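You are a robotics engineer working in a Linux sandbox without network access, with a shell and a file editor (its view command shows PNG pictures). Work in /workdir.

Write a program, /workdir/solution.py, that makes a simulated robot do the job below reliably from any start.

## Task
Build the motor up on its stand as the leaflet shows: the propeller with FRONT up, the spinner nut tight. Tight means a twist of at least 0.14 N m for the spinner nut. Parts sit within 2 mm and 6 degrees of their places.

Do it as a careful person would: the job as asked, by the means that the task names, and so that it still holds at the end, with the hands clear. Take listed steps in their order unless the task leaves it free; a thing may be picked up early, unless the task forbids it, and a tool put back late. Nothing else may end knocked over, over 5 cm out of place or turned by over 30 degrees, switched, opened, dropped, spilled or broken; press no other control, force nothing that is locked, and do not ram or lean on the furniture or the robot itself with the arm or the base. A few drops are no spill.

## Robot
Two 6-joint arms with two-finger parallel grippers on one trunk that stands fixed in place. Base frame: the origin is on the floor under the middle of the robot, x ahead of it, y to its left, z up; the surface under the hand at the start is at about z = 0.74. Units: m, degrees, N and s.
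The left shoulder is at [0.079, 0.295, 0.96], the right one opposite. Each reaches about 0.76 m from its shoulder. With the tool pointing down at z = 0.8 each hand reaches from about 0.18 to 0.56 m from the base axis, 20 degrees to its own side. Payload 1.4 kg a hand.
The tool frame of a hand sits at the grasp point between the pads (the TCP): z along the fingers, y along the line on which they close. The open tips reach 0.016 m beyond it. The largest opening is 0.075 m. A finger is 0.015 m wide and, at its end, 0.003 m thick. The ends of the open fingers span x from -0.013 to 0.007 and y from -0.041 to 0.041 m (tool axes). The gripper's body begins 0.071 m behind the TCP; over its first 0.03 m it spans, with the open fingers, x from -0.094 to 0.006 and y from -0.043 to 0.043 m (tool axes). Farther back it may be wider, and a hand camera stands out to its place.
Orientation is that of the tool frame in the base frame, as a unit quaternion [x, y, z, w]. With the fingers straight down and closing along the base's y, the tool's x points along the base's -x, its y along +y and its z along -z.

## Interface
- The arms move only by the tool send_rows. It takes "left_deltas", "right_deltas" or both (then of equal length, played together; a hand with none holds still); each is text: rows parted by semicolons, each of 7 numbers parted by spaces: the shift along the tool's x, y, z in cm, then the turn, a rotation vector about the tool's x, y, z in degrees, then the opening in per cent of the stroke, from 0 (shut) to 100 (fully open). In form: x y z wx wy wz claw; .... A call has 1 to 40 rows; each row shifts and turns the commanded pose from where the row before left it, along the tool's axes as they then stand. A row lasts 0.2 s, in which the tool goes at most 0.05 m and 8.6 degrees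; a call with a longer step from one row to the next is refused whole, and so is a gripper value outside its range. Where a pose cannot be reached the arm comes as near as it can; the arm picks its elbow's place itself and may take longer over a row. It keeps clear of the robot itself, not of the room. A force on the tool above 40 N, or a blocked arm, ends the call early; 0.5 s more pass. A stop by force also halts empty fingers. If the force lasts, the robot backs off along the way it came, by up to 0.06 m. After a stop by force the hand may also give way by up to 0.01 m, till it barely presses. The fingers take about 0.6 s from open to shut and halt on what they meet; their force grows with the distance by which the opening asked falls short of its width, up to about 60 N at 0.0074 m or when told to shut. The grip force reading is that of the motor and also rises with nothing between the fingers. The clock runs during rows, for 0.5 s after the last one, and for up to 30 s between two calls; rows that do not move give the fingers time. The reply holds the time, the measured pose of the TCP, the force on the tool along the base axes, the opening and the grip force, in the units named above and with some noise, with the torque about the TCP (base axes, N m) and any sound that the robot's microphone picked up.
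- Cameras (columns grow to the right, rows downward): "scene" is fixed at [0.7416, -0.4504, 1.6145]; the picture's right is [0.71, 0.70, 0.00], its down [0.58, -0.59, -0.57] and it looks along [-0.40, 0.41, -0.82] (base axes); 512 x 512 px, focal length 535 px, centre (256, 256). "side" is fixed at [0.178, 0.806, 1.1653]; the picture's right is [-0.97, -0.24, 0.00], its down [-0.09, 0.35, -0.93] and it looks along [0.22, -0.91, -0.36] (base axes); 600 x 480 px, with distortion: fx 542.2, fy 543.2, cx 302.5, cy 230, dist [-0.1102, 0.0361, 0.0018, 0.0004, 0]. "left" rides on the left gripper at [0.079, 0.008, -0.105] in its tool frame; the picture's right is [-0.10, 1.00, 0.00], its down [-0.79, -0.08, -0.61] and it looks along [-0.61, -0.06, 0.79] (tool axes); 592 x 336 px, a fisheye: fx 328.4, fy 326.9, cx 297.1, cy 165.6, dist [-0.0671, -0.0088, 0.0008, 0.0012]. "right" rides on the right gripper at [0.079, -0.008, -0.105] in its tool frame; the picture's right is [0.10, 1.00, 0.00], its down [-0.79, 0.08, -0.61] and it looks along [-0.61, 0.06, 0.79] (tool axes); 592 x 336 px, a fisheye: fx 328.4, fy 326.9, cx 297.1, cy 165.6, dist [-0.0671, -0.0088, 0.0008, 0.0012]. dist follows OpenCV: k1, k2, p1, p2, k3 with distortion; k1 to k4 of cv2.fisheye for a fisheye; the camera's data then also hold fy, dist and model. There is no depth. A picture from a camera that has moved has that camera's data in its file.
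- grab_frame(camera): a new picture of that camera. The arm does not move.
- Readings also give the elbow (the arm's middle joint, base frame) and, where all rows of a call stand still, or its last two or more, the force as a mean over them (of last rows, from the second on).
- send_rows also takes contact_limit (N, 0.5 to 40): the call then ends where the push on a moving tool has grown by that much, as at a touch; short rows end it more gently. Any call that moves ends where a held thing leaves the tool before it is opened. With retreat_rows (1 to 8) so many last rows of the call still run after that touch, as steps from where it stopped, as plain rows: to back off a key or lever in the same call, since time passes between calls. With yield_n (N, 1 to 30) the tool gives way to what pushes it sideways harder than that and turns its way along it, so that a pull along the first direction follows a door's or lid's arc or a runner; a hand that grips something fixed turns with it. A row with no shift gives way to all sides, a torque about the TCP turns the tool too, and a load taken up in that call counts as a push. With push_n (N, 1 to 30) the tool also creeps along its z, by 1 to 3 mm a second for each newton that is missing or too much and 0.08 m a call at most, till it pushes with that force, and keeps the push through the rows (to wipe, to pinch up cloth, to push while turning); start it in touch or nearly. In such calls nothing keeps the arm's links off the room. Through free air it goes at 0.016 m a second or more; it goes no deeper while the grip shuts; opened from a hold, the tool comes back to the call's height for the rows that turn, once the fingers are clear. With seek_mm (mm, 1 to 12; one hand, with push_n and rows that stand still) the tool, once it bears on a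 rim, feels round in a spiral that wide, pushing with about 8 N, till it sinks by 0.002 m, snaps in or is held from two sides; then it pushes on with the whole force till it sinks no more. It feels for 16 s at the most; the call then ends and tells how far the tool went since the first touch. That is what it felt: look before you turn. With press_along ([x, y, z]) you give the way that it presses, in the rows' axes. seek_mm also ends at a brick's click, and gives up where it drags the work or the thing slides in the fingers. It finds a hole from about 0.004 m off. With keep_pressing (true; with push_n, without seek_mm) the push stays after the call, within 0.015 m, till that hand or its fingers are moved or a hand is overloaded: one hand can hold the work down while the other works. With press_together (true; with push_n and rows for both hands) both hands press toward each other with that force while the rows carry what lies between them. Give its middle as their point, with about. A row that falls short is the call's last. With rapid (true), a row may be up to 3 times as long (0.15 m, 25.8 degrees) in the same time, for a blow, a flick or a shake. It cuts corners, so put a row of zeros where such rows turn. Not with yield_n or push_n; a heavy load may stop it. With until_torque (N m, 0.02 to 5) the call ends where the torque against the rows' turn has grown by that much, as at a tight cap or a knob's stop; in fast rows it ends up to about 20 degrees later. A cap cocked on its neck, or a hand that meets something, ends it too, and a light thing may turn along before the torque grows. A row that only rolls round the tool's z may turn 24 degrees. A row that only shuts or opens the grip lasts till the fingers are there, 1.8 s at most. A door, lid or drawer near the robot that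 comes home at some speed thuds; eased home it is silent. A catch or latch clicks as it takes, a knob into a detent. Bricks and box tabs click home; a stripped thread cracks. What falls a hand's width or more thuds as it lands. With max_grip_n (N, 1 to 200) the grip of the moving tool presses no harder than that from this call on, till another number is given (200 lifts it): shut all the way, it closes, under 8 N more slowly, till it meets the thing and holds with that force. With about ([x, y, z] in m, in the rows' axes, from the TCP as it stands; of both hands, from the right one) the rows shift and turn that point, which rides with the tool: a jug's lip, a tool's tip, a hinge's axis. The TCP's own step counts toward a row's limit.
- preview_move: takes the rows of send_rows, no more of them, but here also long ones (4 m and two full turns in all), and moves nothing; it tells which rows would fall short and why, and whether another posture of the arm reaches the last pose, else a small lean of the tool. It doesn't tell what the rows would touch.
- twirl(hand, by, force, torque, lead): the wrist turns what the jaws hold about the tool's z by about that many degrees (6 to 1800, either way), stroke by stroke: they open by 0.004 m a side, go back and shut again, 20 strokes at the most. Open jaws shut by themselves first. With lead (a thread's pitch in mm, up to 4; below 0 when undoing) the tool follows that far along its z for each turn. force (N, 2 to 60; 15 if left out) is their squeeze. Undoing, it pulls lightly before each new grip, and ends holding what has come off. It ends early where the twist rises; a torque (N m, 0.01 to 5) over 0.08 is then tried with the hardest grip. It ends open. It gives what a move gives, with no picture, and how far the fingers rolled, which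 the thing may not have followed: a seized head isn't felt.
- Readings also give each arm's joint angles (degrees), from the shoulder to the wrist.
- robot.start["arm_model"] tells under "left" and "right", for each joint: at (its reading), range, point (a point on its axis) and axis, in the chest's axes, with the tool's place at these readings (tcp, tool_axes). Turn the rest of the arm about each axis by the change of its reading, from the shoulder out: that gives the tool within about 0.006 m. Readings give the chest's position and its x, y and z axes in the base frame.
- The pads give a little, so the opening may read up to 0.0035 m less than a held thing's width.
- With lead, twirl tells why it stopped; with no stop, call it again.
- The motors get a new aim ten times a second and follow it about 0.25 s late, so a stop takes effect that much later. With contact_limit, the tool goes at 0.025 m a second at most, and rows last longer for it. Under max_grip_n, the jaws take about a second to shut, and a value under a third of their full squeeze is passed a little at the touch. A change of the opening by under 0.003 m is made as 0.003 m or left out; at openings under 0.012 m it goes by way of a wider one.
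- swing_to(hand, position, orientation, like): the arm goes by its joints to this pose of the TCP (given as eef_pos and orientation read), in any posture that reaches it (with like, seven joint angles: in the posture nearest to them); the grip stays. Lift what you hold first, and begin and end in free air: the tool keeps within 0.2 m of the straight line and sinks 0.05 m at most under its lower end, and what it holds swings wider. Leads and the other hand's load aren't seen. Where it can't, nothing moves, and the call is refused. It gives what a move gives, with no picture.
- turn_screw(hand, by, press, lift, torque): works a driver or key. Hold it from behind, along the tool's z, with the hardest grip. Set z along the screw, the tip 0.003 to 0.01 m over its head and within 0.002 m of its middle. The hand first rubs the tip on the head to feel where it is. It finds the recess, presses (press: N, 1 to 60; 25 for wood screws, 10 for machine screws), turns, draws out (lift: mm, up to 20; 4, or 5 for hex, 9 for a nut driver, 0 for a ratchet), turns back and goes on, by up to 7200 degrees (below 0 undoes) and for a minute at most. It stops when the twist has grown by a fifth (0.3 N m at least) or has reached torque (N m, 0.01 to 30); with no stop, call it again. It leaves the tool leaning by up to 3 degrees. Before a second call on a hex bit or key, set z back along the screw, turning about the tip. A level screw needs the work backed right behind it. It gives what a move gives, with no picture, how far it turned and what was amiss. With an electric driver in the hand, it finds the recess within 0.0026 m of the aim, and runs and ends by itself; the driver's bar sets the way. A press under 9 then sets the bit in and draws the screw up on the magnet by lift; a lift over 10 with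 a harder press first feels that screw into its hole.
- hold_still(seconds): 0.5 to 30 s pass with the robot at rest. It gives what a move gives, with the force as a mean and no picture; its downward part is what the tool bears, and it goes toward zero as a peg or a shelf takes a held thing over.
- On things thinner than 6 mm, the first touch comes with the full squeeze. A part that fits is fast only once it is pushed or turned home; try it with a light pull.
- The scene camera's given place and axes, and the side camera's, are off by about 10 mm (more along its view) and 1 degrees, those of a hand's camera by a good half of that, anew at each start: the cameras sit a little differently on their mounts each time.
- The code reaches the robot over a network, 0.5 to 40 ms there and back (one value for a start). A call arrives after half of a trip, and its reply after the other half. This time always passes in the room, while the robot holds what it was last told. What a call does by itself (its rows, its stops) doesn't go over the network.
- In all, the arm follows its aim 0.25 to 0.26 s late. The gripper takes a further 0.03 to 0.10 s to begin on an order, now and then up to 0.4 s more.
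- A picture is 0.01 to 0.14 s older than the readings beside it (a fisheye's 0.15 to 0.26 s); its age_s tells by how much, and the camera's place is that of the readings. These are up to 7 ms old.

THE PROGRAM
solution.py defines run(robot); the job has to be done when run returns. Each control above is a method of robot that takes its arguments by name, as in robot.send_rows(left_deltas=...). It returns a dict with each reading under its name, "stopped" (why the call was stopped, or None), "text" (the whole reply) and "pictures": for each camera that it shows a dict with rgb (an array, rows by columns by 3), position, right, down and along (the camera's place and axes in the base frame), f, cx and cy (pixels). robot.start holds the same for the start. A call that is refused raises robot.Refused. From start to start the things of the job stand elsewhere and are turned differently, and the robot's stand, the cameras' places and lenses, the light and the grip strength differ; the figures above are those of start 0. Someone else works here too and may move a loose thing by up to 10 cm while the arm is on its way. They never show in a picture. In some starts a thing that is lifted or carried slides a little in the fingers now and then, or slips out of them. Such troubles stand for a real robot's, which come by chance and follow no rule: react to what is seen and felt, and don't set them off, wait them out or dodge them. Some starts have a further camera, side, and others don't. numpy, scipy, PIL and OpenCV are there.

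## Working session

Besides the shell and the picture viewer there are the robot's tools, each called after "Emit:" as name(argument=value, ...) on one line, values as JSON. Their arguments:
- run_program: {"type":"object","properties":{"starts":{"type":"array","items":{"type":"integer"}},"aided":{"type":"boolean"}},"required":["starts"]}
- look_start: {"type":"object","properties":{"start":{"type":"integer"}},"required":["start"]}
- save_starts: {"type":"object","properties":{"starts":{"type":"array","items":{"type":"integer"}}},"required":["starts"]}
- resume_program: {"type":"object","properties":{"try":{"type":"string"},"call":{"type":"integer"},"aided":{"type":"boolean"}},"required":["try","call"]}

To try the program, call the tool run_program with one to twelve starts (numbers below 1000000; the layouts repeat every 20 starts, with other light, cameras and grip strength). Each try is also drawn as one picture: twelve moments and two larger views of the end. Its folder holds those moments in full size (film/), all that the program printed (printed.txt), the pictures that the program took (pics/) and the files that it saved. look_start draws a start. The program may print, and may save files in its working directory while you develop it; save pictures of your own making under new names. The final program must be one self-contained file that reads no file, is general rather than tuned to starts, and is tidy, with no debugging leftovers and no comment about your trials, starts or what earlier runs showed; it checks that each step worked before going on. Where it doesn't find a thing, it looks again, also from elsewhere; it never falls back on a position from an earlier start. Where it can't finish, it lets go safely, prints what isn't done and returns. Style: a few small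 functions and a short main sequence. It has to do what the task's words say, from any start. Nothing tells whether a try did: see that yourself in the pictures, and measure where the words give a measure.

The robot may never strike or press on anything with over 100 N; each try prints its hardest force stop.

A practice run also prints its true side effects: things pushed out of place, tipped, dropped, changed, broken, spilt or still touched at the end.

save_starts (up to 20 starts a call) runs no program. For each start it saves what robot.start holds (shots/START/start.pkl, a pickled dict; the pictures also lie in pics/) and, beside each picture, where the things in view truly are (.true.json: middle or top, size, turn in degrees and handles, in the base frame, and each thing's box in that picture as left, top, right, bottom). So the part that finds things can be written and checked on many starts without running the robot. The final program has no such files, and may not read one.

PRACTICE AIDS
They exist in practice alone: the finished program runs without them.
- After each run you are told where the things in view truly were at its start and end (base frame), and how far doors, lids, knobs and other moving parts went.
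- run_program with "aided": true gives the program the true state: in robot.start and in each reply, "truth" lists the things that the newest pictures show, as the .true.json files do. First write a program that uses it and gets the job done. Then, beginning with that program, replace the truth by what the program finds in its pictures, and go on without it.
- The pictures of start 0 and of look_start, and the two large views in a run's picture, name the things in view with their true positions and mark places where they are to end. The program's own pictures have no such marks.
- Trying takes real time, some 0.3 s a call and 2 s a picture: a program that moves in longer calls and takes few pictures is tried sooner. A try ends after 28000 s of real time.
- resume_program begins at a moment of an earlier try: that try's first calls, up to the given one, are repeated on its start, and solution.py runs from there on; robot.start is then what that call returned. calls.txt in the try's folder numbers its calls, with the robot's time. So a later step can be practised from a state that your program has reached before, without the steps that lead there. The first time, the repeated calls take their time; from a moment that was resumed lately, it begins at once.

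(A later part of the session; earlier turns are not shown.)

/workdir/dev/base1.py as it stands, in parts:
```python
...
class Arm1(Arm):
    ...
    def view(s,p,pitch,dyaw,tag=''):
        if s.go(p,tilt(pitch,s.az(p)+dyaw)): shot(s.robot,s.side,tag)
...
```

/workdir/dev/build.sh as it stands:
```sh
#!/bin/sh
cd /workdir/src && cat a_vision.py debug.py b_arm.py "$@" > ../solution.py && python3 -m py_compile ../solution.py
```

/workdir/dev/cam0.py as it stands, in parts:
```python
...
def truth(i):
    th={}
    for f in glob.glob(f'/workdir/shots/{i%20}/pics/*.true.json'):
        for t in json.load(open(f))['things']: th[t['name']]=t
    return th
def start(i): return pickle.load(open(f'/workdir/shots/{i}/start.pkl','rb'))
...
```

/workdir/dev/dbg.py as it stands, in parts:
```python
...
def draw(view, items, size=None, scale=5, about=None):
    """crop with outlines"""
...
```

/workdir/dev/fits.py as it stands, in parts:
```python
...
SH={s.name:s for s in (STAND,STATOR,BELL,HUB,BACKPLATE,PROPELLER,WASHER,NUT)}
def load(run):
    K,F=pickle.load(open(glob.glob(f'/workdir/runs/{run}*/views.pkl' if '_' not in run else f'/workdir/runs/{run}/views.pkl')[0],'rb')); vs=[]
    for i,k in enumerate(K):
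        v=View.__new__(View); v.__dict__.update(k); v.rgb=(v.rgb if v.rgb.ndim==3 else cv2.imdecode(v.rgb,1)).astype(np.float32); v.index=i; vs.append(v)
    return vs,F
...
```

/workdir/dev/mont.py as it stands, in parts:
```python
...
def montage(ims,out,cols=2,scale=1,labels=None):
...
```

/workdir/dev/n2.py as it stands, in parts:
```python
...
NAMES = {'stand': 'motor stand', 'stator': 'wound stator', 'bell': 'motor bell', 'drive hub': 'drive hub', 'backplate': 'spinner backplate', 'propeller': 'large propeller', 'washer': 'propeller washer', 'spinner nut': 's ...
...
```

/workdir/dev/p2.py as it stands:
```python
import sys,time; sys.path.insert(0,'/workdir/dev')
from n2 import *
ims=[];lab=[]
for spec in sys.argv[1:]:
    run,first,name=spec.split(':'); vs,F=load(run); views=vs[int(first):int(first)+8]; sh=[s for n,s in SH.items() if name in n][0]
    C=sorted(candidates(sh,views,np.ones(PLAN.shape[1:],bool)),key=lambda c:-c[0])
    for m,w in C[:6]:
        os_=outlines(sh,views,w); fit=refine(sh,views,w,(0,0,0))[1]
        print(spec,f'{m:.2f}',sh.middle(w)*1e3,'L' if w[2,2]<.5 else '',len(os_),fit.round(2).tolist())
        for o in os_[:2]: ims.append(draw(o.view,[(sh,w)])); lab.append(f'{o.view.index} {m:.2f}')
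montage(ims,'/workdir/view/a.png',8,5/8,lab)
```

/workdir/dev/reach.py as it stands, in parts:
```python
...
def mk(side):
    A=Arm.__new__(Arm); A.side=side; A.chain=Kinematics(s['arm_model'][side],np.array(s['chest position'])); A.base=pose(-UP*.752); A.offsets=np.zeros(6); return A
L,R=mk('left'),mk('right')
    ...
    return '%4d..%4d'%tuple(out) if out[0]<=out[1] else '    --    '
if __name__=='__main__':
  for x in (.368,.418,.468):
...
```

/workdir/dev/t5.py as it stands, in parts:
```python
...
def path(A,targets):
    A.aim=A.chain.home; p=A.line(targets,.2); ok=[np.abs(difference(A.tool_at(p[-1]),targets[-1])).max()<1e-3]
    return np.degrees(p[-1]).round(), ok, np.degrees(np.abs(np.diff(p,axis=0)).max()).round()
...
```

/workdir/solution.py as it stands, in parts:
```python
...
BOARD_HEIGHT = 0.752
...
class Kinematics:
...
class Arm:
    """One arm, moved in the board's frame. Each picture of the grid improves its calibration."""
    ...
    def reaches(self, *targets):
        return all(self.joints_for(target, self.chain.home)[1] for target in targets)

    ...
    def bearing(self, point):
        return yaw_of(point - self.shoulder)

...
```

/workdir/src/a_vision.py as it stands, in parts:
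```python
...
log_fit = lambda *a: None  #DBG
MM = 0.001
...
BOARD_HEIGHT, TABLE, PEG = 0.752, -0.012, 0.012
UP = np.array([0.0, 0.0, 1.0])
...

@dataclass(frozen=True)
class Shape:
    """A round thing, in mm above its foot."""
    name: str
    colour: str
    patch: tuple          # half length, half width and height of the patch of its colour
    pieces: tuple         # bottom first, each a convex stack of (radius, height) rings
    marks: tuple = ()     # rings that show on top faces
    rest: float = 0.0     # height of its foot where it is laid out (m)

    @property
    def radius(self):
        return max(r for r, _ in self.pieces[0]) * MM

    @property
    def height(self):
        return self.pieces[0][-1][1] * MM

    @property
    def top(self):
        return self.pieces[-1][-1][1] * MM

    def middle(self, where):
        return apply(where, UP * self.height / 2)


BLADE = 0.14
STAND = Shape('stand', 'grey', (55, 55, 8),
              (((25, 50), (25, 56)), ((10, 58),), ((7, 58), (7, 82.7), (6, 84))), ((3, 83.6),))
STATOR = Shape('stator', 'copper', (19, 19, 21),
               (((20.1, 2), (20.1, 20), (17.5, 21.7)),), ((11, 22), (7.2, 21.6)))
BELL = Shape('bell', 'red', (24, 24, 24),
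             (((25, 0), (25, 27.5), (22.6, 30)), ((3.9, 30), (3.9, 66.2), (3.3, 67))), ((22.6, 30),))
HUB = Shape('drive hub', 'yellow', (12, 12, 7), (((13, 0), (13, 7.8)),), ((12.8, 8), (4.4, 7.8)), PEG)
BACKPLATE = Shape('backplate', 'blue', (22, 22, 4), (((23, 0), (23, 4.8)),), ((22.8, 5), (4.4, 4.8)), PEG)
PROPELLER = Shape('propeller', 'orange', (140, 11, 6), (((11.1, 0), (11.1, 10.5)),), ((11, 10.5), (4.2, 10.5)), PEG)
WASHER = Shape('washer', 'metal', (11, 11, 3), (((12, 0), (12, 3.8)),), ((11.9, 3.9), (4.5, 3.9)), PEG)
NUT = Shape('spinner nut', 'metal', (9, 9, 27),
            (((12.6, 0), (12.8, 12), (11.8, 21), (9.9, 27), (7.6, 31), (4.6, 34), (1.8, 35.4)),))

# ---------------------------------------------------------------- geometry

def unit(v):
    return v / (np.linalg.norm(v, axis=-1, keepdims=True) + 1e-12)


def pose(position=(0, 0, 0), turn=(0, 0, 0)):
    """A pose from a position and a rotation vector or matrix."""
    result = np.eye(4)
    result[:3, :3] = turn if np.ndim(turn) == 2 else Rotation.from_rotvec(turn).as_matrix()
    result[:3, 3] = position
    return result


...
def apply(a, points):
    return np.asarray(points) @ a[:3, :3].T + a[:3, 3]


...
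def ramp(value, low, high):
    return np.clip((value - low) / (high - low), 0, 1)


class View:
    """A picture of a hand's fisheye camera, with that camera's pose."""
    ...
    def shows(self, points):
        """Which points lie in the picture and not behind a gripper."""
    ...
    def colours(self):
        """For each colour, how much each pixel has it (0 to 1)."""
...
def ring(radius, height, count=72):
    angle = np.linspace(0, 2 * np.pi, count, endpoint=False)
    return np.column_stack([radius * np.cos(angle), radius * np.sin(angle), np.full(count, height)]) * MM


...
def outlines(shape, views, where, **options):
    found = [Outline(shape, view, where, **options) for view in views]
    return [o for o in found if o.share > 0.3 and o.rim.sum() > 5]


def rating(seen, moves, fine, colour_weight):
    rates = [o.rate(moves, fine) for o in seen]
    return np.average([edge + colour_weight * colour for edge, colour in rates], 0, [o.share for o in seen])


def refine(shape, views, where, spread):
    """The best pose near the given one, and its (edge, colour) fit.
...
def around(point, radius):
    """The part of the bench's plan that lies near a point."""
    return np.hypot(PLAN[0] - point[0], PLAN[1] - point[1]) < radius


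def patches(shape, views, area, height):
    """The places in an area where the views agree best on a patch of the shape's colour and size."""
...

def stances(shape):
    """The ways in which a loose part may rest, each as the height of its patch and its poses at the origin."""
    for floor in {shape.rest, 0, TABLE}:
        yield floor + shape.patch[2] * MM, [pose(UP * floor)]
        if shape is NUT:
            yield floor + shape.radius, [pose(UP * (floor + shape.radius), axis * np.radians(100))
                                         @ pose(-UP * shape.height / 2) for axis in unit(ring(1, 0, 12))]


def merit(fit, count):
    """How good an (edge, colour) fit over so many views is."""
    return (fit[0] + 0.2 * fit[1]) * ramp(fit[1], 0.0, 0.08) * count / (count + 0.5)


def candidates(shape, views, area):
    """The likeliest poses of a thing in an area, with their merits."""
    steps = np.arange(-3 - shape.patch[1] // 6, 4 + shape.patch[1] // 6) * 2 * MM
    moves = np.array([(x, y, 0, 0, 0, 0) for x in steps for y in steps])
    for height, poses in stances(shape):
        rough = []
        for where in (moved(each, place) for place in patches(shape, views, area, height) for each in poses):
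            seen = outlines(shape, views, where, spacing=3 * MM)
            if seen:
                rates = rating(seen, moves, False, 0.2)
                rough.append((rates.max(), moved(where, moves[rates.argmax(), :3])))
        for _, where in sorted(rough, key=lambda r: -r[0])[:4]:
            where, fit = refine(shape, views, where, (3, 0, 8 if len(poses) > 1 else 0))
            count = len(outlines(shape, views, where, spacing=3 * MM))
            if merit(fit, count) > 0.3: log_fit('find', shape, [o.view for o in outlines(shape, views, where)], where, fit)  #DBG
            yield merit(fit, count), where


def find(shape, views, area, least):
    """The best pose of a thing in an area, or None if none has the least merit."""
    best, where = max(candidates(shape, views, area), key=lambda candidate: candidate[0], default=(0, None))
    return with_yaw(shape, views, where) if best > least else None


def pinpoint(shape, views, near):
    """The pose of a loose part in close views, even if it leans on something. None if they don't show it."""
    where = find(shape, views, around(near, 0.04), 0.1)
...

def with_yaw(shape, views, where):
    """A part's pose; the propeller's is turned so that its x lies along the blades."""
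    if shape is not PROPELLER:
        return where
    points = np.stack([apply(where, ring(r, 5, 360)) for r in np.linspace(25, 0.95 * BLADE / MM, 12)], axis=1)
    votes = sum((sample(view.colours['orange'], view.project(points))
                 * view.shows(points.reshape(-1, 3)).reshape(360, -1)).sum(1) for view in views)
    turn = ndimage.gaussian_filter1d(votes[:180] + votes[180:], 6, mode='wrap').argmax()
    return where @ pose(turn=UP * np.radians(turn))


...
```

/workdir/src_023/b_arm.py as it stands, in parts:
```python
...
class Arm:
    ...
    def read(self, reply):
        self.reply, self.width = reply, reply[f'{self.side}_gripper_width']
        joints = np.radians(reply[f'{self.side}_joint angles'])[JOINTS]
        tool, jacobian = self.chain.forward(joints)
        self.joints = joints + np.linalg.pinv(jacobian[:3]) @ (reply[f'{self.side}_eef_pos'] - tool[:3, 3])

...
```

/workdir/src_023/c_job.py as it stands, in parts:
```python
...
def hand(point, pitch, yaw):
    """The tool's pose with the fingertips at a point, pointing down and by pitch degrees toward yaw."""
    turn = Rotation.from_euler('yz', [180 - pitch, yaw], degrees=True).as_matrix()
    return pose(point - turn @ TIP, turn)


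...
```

```bash
cd /workdir && export OMP_NUM_THREADS=1; python3 dev/p2.py 023_start36:94:nut 023_start36:4:stator 023_start20:4:nut; cat /tmp/a.txt
```

```text
023_start36:94:nut 0.40 [320.7  85.3  12.8] L 4 [0.38, 0.37]
023_start36:94:nut 0.38 [187.2 307.8  12.8] L 1 [0.51, 0.36]
023_start36:94:nut 0.38 [187.7 307.5  12.8] L 1 [0.51, 0.37]
023_start36:94:nut 0.37 [180.  328.    0.8] L 1 [0.49, 0.39]
023_start36:94:nut 0.36 [180.5 405.2   0.8] L 1 [0.47, 0.3]
023_start36:94:nut 0.36 [179.6 421.    0.8] L 1 [0.49, 0.29]
023_start36:4:stator 0.50 [259.  377.6  -1.1]  1 [0.71, 0.23]
023_start36:4:stator 0.49 [259.4 356.3  10.8]  1 [0.69, 0.21]
023_start36:4:stator 0.19 [414.9 326.4  10.8]  3 [0.18, 0.2]
023_start36:4:stator 0.10 [ 425.5 -501.7   -1.1]  4 [0.23, 0.04]
023_start36:4:stator 0.10 [ 421.  -610.4   -1.1]  4 [0.24, 0.03]
023_start36:4:stator 0.03 [ 695.9 -502.    -1.1]  2 [0.21, 0.02]
023_start20:4:nut 0.59 [435.4 280.3  17.7]  4 [0.57, 0.39]
023_start20:4:nut 0.48 [ 323.4 -319.2    5.7]  3 [0.47, 0.46]
023_start20:4:nut 0.45 [ 321.7 -319.7   17.7]  3 [0.41, 0.54]
023_start20:4:nut 0.43 [ 320.8 -316.    12.8] L 3 [0.4, 0.5]
023_start20:4:nut 0.41 [181.  214.9   0.8] L 1 [0.46, 0.53]
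023_start20:4:nut 0.39 [183.5 219.1   0.8] L 1 [0.49, 0.48]
start20 4 stand 0.73@28/0.26@28 8s | tator 0.55@11/0.34@-1 7s | bell 0.83@15/0.01@3 13s | e hub 0.86@16/0.34@-8 7s | plate 0.87@14/0.49@-10 11s | eller 0.46@17/0.20@5 7s | asher 0.61@14/0.31@2 5s | r nut 0.59@18/0.41L@1 10s
```

View /workdir/view/a.png

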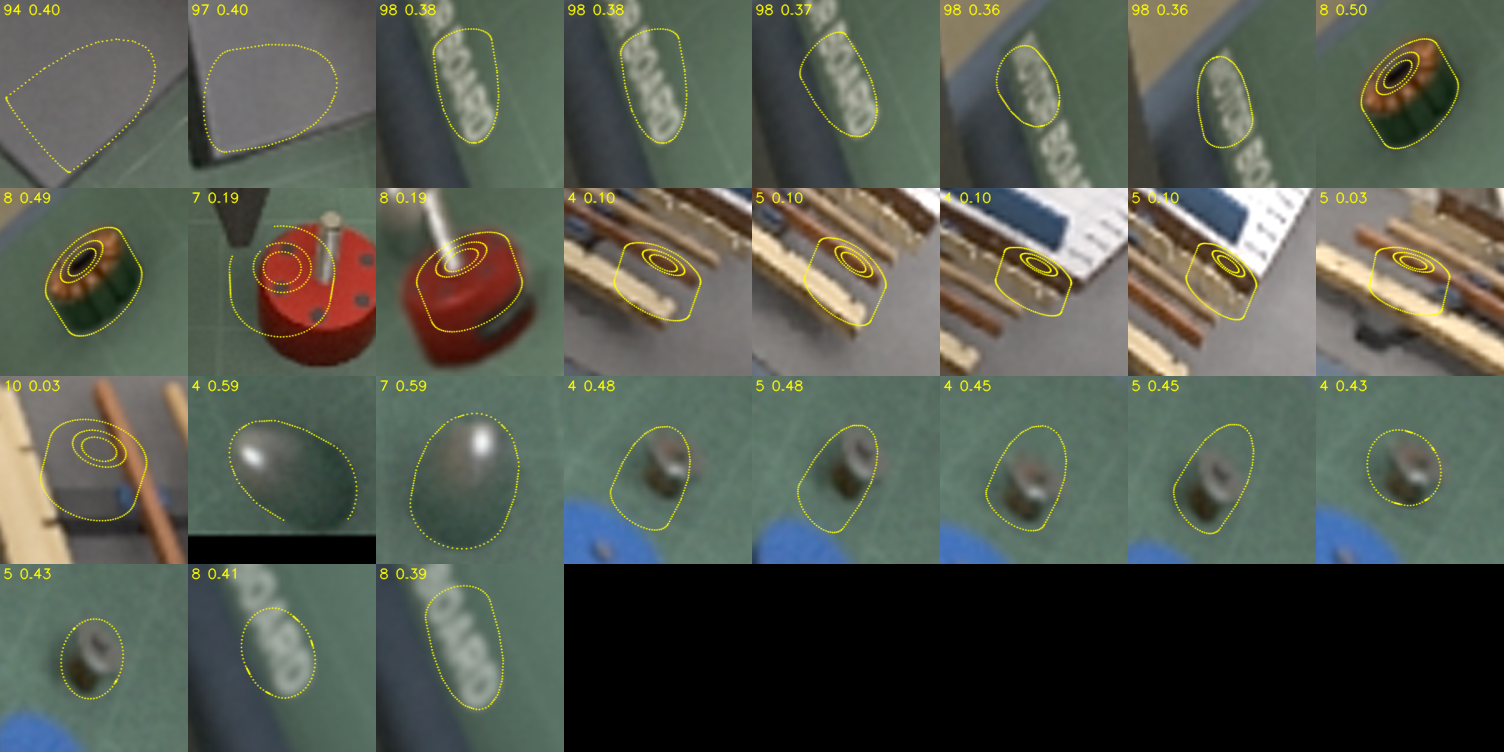

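```bash
cd /workdir && export OMP_NUM_THREADS=1; pkill -f p1.py; cat > dev/p3.py <<'E'
import sys,time; sys.path.insert(0,'/workdir/dev')
from n2 import *
vs,F=load('023_start36'); tp=np.array([.410,.480,0.0]); ims=[];lab=[]
print(vs[100].truth['spinner nut'])
for v in vs[90:]:
    if v.shows(tp[None])[0] and len(ims)<16:
        w=pose(tp,(0,1.75,0))@pose(-UP*.0177)
        a=draw(v,[(NUT,w)]); ims.append(a); lab.append(str(v.index))
        c=View.__new__(View); c.__dict__.update(v.__dict__); c.rgb=np.dstack([v.colours['metal']*255]*3); ims.append(draw(c,[(NUT,w)])); lab.append('')
for idx in ([92,93],range(94,102)):
    views=[vs[i] for i in idx]
    C=sorted(candidates(NUT,views,around(tp,.03)),key=lambda c:-c[0])
    for m,w in C[:4]:
        os_=outlines(NUT,views,w); fit=refine(NUT,views,w,(0,0,0))[1]
        print(f'{m:.2f}',NUT.middle(w)*1e3,w[:3,2],len(os_),fit.round(2).tolist())
        for o in os_[:2]: ims.append(draw(o.view,[(NUT,w)])); lab.append(f'{o.view.index} {m:.2f}')
montage(ims,'/workdir/view/a.png',8,5/8,lab)
E
python3 dev/p3.py; grep -n "FIT locate spinner" runs/023_start36/log.txt | head -3 | cut -c1-120
```

```text
{'name': 'spinner nut', 'centre': [0.418, 0.465, 0.752], 'size': [0.026, 0.026, 0.036], 'yaw': -2.0, 'tilt': 102, 'foot_top_z': [0.732, 0.771]}
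0.55 [409.7 480.8   0.8] [ 0.2  0.9 -0.4] 2 [0.59, 0.46]
0.55 [409.8 480.7   0.8] [ 0.2  0.9 -0.5] 2 [0.58, 0.47]
0.41 [404.2 469.7  12.8] [-0.4 -0.5  0.8] 2 [0.37, 0.45]
0.38 [404.3 476.5  12.8] [-0.1  1.   0.1] 2 [0.39, 0.39]
0.28 [401.3 510.7   0.8] [ 0.9  0.1 -0.3] 3 [0.29, 0.17]
0.27 [400.8 510.8   0.8] [ 0.9 -0.3 -0.1] 3 [0.29, 0.13]
0.26 [401.4 510.8   0.8] [ 0.9  0.1 -0.3] 3 [0.27, 0.18]
0.25 [398.8 478.7  12.8] [ 0.6  0.6 -0.6] 3 [0.24, 0.18]
577: FIT locate spinner nut [92, 93] [422.3 395.8   0. ] tilt [0. 0.] fit [0.06 0.  ] ERR [ 12.3 -84.2  20. ] true tilt 
613: FIT locate spinner nut [102, 103] [ 356. -219.    0.] tilt [0. 0.] fit [0.26 0.53] ERR [ -54. -699.   20.] true til
640: FIT locate spinner nut [106, 107] [ 356.3 -219.7    0. ] tilt [0. 0.] fit [0.24 0.52] ERR [ -53.7 -699.7   20. ] tr
```

View /workdir/view/a.png

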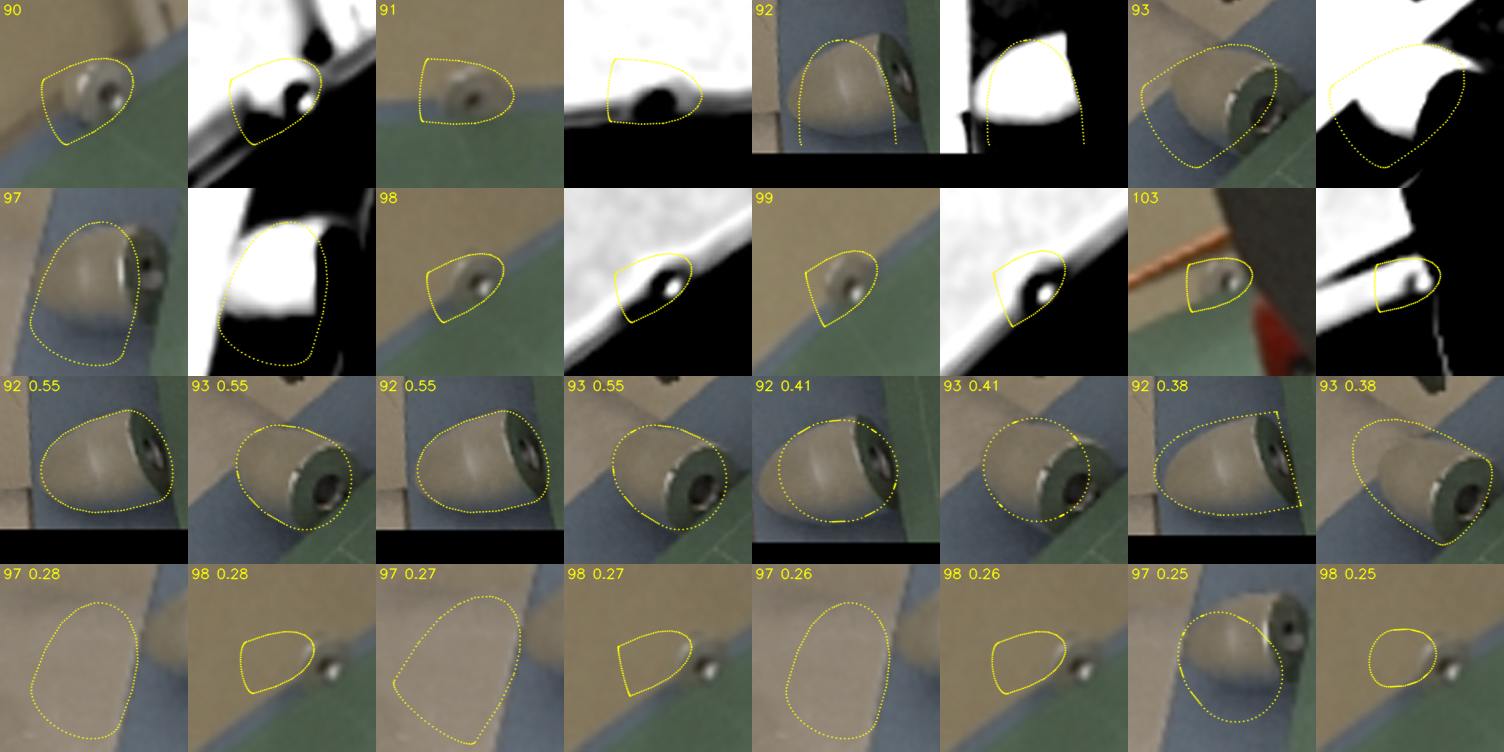

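```bash
cd /workdir && python3 - <<'E'
p='src/a_vision.py'; s=open(p).read()
a=s.index("def stances("); b=s.index("def with_yaw(")
s=s[:a]+'''def stances(shape):
    """How a loose part may rest, likeliest first: a weight, the height of its patch and its poses at the origin."""
    for floor in sorted({shape.rest, 0, TABLE}, reverse=True):
        yield 0.85 if floor < 0 else 1, floor + shape.patch[2] * MM, [pose(UP * floor)]
    for floor in (0, TABLE) if shape is NUT else ():
        lying = [pose(UP * (floor + shape.radius), axis * np.radians(102)) for axis in unit(ring(1, 0, 12))]
        yield 0.85, floor + shape.radius, [each @ pose(-UP * shape.height / 2) for each in lying]


def merit(fit, count):
    """How good an (edge, colour) fit over so many views is."""
    return (fit[0] + 0.2 * fit[1]) * ramp(fit[1], 0.0, 0.08) * count / (count + 0.5)


def candidates(shape, views, places, poses):
    """Those of the poses, at any of the places, that fit best, with their merits."""
    steps = np.arange(-3 - shape.patch[1] // 6, 4 + shape.patch[1] // 6) * 2 * MM
    moves = np.array([(x, y, 0, 0, 0, 0) for x in steps for y in steps])
    rough = []
    for where in (moved(each, place) for place in places for each in poses):
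        seen = outlines(shape, views, where, spacing=3 * MM)
        if seen:
            rates = rating(seen, moves, False, 0.2)
            rough.append((rates.max(), moved(where, moves[rates.argmax(), :3])))
    for _, where in sorted(rough, key=lambda r: -r[0])[:4]:
        where, fit = refine(shape, views, where, (3, 0, 8 if len(poses) > 1 else 0))
        count = len(outlines(shape, views, where, spacing=3 * MM))
        if merit(fit, count) > 0.3: log_fit('find', shape, [o.view for o in outlines(shape, views, where)], where, fit)  #DBG
        yield where, merit(fit, count)


def find(shape, views, area, least=0.3, enough=0.42):
    """The best pose of a thing in an area, or None if none has the least merit."""
    found = [(None, least)]
    for weight, height, poses in stances(shape):
        places = patches(shape, views, area, height)
        found += [(where, weight * value) for where, value in candidates(shape, views, places, poses)]
        where, best = max(found, key=lambda candidate: candidate[1])
        if best > enough:
            break
    return None if where is None else with_yaw(shape, views, where)


def pinpoint(shape, views, area):
    """The pose of a loose part in close views, even if it leans on something. None if they don't show it."""
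    where = find(shape, views, area, 0.1, shape.clear)
    if where is None:
        return None
    where, fit = refine(shape, views, where, (1, 0, 0))
    log_fit('locate', shape, views, where, fit)  #DBG
    leans = np.vstack([np.zeros(3), unit(ring(1, 0, 8 if fit[0] < shape.clear else 0)) * 0.4])
    leaning, better = max((refine(shape, views, moved(where, turn=lean, about=shape.middle(where)), (4, 5, 12))
                           for lean in leans), key=lambda result: result[1][0])
    log_fit('leaning', shape, views, leaning, better)  #DBG
    if better[0] > fit[0] + 0.12:
        where, fit = leaning, better
    return with_yaw(shape, views, where) if fit[0] > shape.clear and fit[1] > 0.1 else None


'''+s[b:]
a=s.index("@dataclass(frozen=True)\nclass Shape"); b=s.index("# ---------------------------------------------------------------- geometry")
blk=s[a:b]
blk=blk.replace("""    patch: tuple ""","""    clear: float          # the least fit of its edges in close views
    patch: tuple """)
for n,c in (("'stand', 'grey'",.5),("'stator', 'copper'",.42),("'bell', 'red'",.5),("'drive hub', 'yellow'",.55),("'backplate', 'blue'",.55),("'propeller', 'orange'",.45),("'washer', 'metal'",.6),("'spinner nut', 'metal'",.38)):
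    blk=blk.replace(n,f"{n}, {c}")
s=s[:a]+blk+s[b:]
s=s.replace("""PROPELLER = Shape('propeller', 'orange', 0.45, (140, 11, 6), (((11.1, 0), (11.1, 10.5)),), ((11, 10.5), (4.2, 10.5)), PEG)""","""PROPELLER = Shape('propeller', 'orange', 0.45, (140, 11, 6),
                  (((11.1, 0), (11.1, 10.5)),), ((11, 10.5), (4.2, 10.5)), PEG)""")
open(p,'w').write(s)
E
cat > dev/p4.py <<'E'
"""re-run pinpoint on all logged locate pairs"""
import sys,time; sys.path.insert(0,'/workdir/dev')
from n2 import *
import a_vision as V
for run in sys.argv[1:]:
    vs,F=load(run)
    off=[w for t,n,i,w,f in F if n=='stand'][0][:2,3]-vs[11].truth['motor stand']['centre'][:2]
    for tag,name,idx,w,f in F:
        if tag!='locate': continue
        sh=SH[name]; views=[vs[i] for i in idx]; L={}
        V.log_fit=lambda t,s,v,w,f: L.__setitem__(t,(w,f))
        t0=time.time(); r=pinpoint(sh,views,around(w[:3,3],.04))
        T=views[-1].truth[NAMES[name]]; tp=np.r_[np.array(T['centre'][:2])+off,T['centre'][2]-.752]
        e=lambda w:((apply(w,UP*sh.top/2)-tp)*1e3).round().astype(int)
        d=lambda k: f"{L[k][1][0]:.2f} {L[k][1][1]:.2f} e{e(L[k][0])} t{np.degrees(np.arccos(L[k][0][2,2].clip(-1,1))):.0f}" if k in L else '-'
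        print(run[:3]+run[9:],idx[0],name[-6:],'tt',T['tilt'],'|',d('locate'),'|',d('leaning'),'|','None' if r is None else 'OK' if np.abs(e(r)).max()<3 else 'BAD', 'there' if np.linalg.norm(tp[:2]-w[:2,3])<.04 else 'gone',f'{time.time()-t0:.0f}s',flush=True)
E
export OMP_NUM_THREADS=1; (python3 dev/p4.py 023_start20 023_start24 023_start28 022_start11 022_start14 > /tmp/a.txt 2>&1 &) ; python3 dev/p4.py 023_start31 023_start36 023_start39 > /tmp/b.txt 2>&1; sleep 45; cat /tmp/a.txt /tmp/b.txt | sed 's/  */ /g' | grep -v "tt 0 .*OK there"; cat /tmp/a.txt /tmp/b.txt | grep "tt 0 .*OK there" | sed 's/er nut/nut/; s/ve hub/hub/' | awk '{n[$3]++; if(!($3 in m)||$7<m[$3])m[$3]=$7; if(!($3 in c)||$8<c[$3])c[$3]=$8; t[$3]+=$NF} END{for(k in n)print k,n[k],m[k],c[k],t[k]/n[k]}'
```

```text
02320 114 er nut tt 115 | - | - | None gone 2s
02320 142 er nut tt 115 | - | - | None gone 3s
02320 160 er nut tt 115 | 0.29 0.20 e[-67 89 1] t117 | 0.34 0.28 e[-66 92 -4] t137 | None gone 5s
02320 188 er nut tt 115 | 0.30 0.10 e[-63 64 1] t85 | 0.31 0.06 e[-59 64 -3] t101 | None gone 4s
02324 38 ve hub tt 180 | 0.92 1.00 e[0 0 0] t0 | 0.92 1.00 e[0 0 0] t1 | OK there 1s
02324 48 ve hub tt 180 | 0.87 1.00 e[0 0 0] t0 | 0.87 1.00 e[0 0 0] t1 | OK there 1s
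02324 53 ve hub tt 180 | 0.88 1.00 e[0 0 0] t0 | 0.88 1.00 e[0 0 0] t1 | OK there 2s
02328 37 ve hub tt 180 | 0.44 0.74 e[-8 5 12] t0 | 0.90 0.96 e[0 0 0] t0 | OK gone 5s
02328 47 ve hub tt 180 | 0.92 0.99 e[0 0 0] t0 | 0.92 0.98 e[0 0 0] t0 | OK there 1s
02211 26 bell tt 0 | - | - | None gone 1s
02214 20 bell tt 0 | 0.43 0.43 e[21 20 0] t0 | 0.46 0.45 e[22 19 -3] t1 | None gone 6s
02214 79 er nut tt 0 | - | - | None gone 4s
02331 22 bell tt 0 | 0.37 0.33 e[-16 72 0] t0 | 0.39 0.33 e[-15 72 -2] t1 | None gone 8s
02331 26 bell tt 0 | - | - | None gone 1s
02331 67 kplate tt 39 | 0.27 0.45 e[-3 0 -3] t0 | 0.79 0.94 e[0 0 0] t39 | OK there 8s
02336 82 washer tt 180 | 0.96 0.98 e[0 0 0] t0 | 0.96 0.97 e[ 0 0 -1] t1 | OK there 2s
02336 87 washer tt 180 | 0.96 0.98 e[0 0 0] t0 | 0.96 0.98 e[0 0 0] t1 | OK there 2s
02336 92 er nut tt 102 | - | - | None gone 5s
02336 102 er nut tt 102 | 0.49 0.67 e[ -55 -699 1] t134 | 0.51 0.74 e[ -46 -697 -14] t148 | BAD gone 5s
02336 106 er nut tt 102 | 0.41 0.51 e[ -58 -701 13] t146 | 0.44 0.69 e[ -51 -700 2] t153 | BAD gone 3s
02336 110 er nut tt 102 | 0.44 0.72 e[ -57 -701 13] t33 | 0.62 0.79 e[ -55 -699 0] t28 | BAD gone 3s
02336 114 er nut tt 102 | 0.39 0.68 e[ -64 -700 13] t34 | 0.57 0.77 e[ -55 -700 0] t33 | BAD gone 3s
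02336 119 er nut tt 102 | 0.46 0.47 e[ -57 -701 13] t149 | 0.48 0.73 e[ -52 -699 4] t149 | BAD gone 3s
02339 21 stator tt 0 | - | - | None gone 2s
02339 141 er nut tt 0 | - | - | None there 3s
02339 151 er nut tt 0 | 0.54 0.61 e[-264 -55 -83] t101 | 0.43 0.56 e[-264 -60 -85] t136 | BAD gone 2s
02339 155 er nut tt 0 | 0.38 0.53 e[-264 -55 -83] t101 | 0.40 0.52 e[-264 -55 -83] t99 | None gone 5s
02339 159 er nut tt 0 | 0.56 0.59 e[-264 -55 -83] t101 | 0.63 0.61 e[-254 -59 -106] t97 | BAD gone 2s
bell 10 0.70 0.60 2.2
nut 14 0.43 0.26 1.07143
washer 13 0.77 0.99 1
peller 14 0.59 0.65 1.28571
hub 12 0.81 0.93 1
stator 9 0.53 0.42 1.44444
kplate 13 0.77 1.00 1.61538
```

```bash
cd /workdir && cat dev/reach.py | head -30; dev/build.sh c_job.py; cat > dev/p5.py <<'E'
import sys,pickle; sys.path.insert(0,'/workdir')
from solution import *
S=pickle.load(open('/workdir/shots/0/start.pkl','rb'))
def mk(side):
    a=Arm.__new__(Arm); a.side=side; a.chain=Kinematics(S['arm_model'][side],np.array(S['chest position'])); a.base,a.offsets=pose(-UP*BOARD_HEIGHT),np.zeros(6); return a
L,R=mk('left'),mk('right')
if __name__=='__main__':
  print(np.degrees(L.chain.limits).round().tolist())
  for p in ((.3,.3),(.42,.28),(.42,.47),(.3,.47),(.52,.5),(.55,.3),(.62,.3),(.45,.15)):
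    P=np.r_[p,0.0]; print(p, round(L.bearing(P)))
    for pitch in (-40,-32,-20,0,30,44,50):
        print('   %4d'%pitch,''.join(' L' [L.reaches(hand(P,pitch,y),hand(P+UP*.03,pitch,y))].replace(' ','.') for y in range(-180,180,10)),''.join('.R'[R.reaches(hand(P,pitch,y),hand(P+UP*.03,pitch,y))] for y in range(-180,180,10)))
E
OMP_NUM_THREADS=1 python3 dev/p5.py
```

```text
import sys,pickle; sys.path.insert(0,'/workdir')
from solution import *
s=pickle.load(open('/workdir/shots/4/start.pkl','rb'))
def mk(side):
    A=Arm.__new__(Arm); A.side=side; A.chain=Kinematics(s['arm_model'][side],np.array(s['chest position'])); A.base=pose(-UP*.752); A.offsets=np.zeros(6); return A
L,R=mk('left'),mk('right')
def rng_(A,p,pitch,zs):
    b=int(A.bearing(p)//5*5); out=[]
    for d in (-5,5):
        y=b; q=A.chain.home
        while abs(y-b)<150:
            ok=True
            for z in zs:
                q,o=A.joints_for(hand(p+UP*z,pitch,y),q); ok&=o
            if not ok: break
            y+=d
        out.append(y-d)
    return '%4d..%4d'%tuple(out) if out[0]<=out[1] else '    --    '
if __name__=='__main__':
  for x in (.368,.418,.468):
    for y in (-.115,-.015,.085):
        p=np.array([x,y,0]); print(x,y)
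        print('  L nut ',*[rng_(L,p,P,(.12,.135)) for P in (0,10,20,30,40)])
        print('  R nut ',*[rng_(R,p,P,(.10,.135)) for P in (0,10,20,30,40)])
        print('  R prop',*[rng_(R,p+[.085,-.235,0],P,(.014,.05)) for P in (0,10,20,30,40)])
        print('  hold  ',rng_(R,p,72,(.074,)),rng_(L,p,72,(.074,)))
[[-145.0, 170.0], [-85.0, 115.0], [32.0, 172.0], [-85.0, 85.0], [5.0, 175.0], [-115.0, 115.0]]
(0.3, 0.3) 0
    -40 ....LLLLLLLLLLLLLLLLLLLLLLLLLLLLL... ....................................
    -32 ....LLLLLLLLLLLLLLLLLLLLLLLLLLLLL... ....................................
    -20 .....LLLLLLLLLLLLLLLLLLLLLLLLLLL.... ....................................
      0 ......LLLLLLLLLLLLLLLLLLLLLLLLL..... ....................................
     30 ........LLLLLLLLLLLLLLLLLLLLL....... ....................................
     44 ..........LLLLLL.....LLLLLL......... ......................RRRRRRR.......
     50 ..........LLLLL.......LLLLL......... .....................RRRRRRRRR......
(0.42, 0.28) -3
    -40 .....LLLLLLL............LLLLLLL..... ....................................
    -32 .....LLLLLLLLL.........LLLLLLLL..... ....................................
    -20 .....LLLLLLLLLLLLLLLLLLLLLLLLLL..... ....................................
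      0 ......LLLLLLLLLLLLLLLLLLLLLLLL...... ....................................
     30 ........LLLLLLLLLLLLLLLLLLLLL....... ....................................
     44 .........LLLLLLLLLLLLLLLLLLL........ ....................................
     50 .........LLLLLLLLLLLLLLLLLL......... ......................RRRRR.........
(0.42, 0.47) 25
    -40 ........LLLLLL..............LLLLLL.. ....................................
    -32 ........LLLLLLL............LLLLLLL.. ....................................
    -20 ........LLLLLLLLLL......LLLLLLLLLL.. ....................................
      0 .........LLLLLLLLLLLLLLLLLLLLLLLL... ....................................
     30 ...........LLLLLLLLLLLLLLLLLLLLL.... ....................................
     44 ...........LLLLLLLLLLLLLLLLLLLL..... ....................................
     50 ............LLLLLLLLLLLLLLLLLL...... ....................................
(0.3, 0.47) 35
    -40 ........LLLLLLLLLLL......LLLLLLLLLLL ....................................
    -32 ........LLLLLLLLLLLLLLLLLLLLLLLLLLLL ....................................
    -20 .........LLLLLLLLLLLLLLLLLLLLLLLLLL. ....................................
      0 ..........LLLLLLLLLLLLLLLLLLLLLLLL.. ....................................
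     30 ............LLLLLLLLLLLLLLLLLLLL.... ....................................
     44 .............LLLLLLLLLLLLLLLLLL..... ....................................
     50 .............LLLLLLLLLLLLLLLLLL..... ....................................
(0.52, 0.5) 23
    -40 ........LLL...................LLL... ....................................
    -32 ........LLLL..................LLL... ....................................
    -20 ........LLLL.................LLLL... ....................................
      0 .........LLLLLL............LLLLLL... ....................................
     30 ...........LLLLLLLLLLLLLLLLLLLL..... ....................................
     44 ............LLLLLLLLLLLLLLLLLL...... ....................................
     50 ............LLLLLLLLLLLLLLLLLL...... ....................................
(0.55, 0.3) 0
    -40 ......LLL...................LLL..... ....................................
    -32 ......LLLL.................LLLL..... ....................................
    -20 ......LLLL.................LLLL..... ....................................
      0 .......LLLLLLL.........LLLLLLL...... ....................................
     30 ........LLLLLLLLLLLLLLLLLLLLL....... ....................................
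     44 .........LLLLLLLLLLLLLLLLLLL........ ....................................
     50 .........LLLLLLLLLLLLLLLLLLL........ ....................................
(0.62, 0.3) 0
    -40 ......LL.....................LL..... ....................................
    -32 ......LL.....................LL..... ....................................
    -20 ......L.......................L..... ....................................
      0 .................................... ....................................
     30 ............LLLLLLLLLLLLL........... ....................................
     44 ...........LLLLLLLLLLLLLLL.......... ....................................
     50 ...........LLLLLLLLLLLLLLL.......... ....................................
(0.45, 0.15) -21
    -40 ...LLLLLL...............LLLLL....... ...........R.......................R
    -32 ...LLLLLLL.............LLLLLL....... ...................................R
    -20 ....LLLLLLLL.........LLLLLLLL....... ....................................
      0 ....LLLLLLLLLLLLLLLLLLLLLLLL........ ....................................
     30 ......LLLLLLLLLLLLLLLLLLLLL......... ....................RRRRRRR.........
     44 .......LLLLLLLLLLLLLLLLLLL.......... ..................RRRRRRRRRRR.......
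     50 .......LLLLLLLLLLLLLLLLLLL.......... .................RRRRRRRRRRRRR......
```

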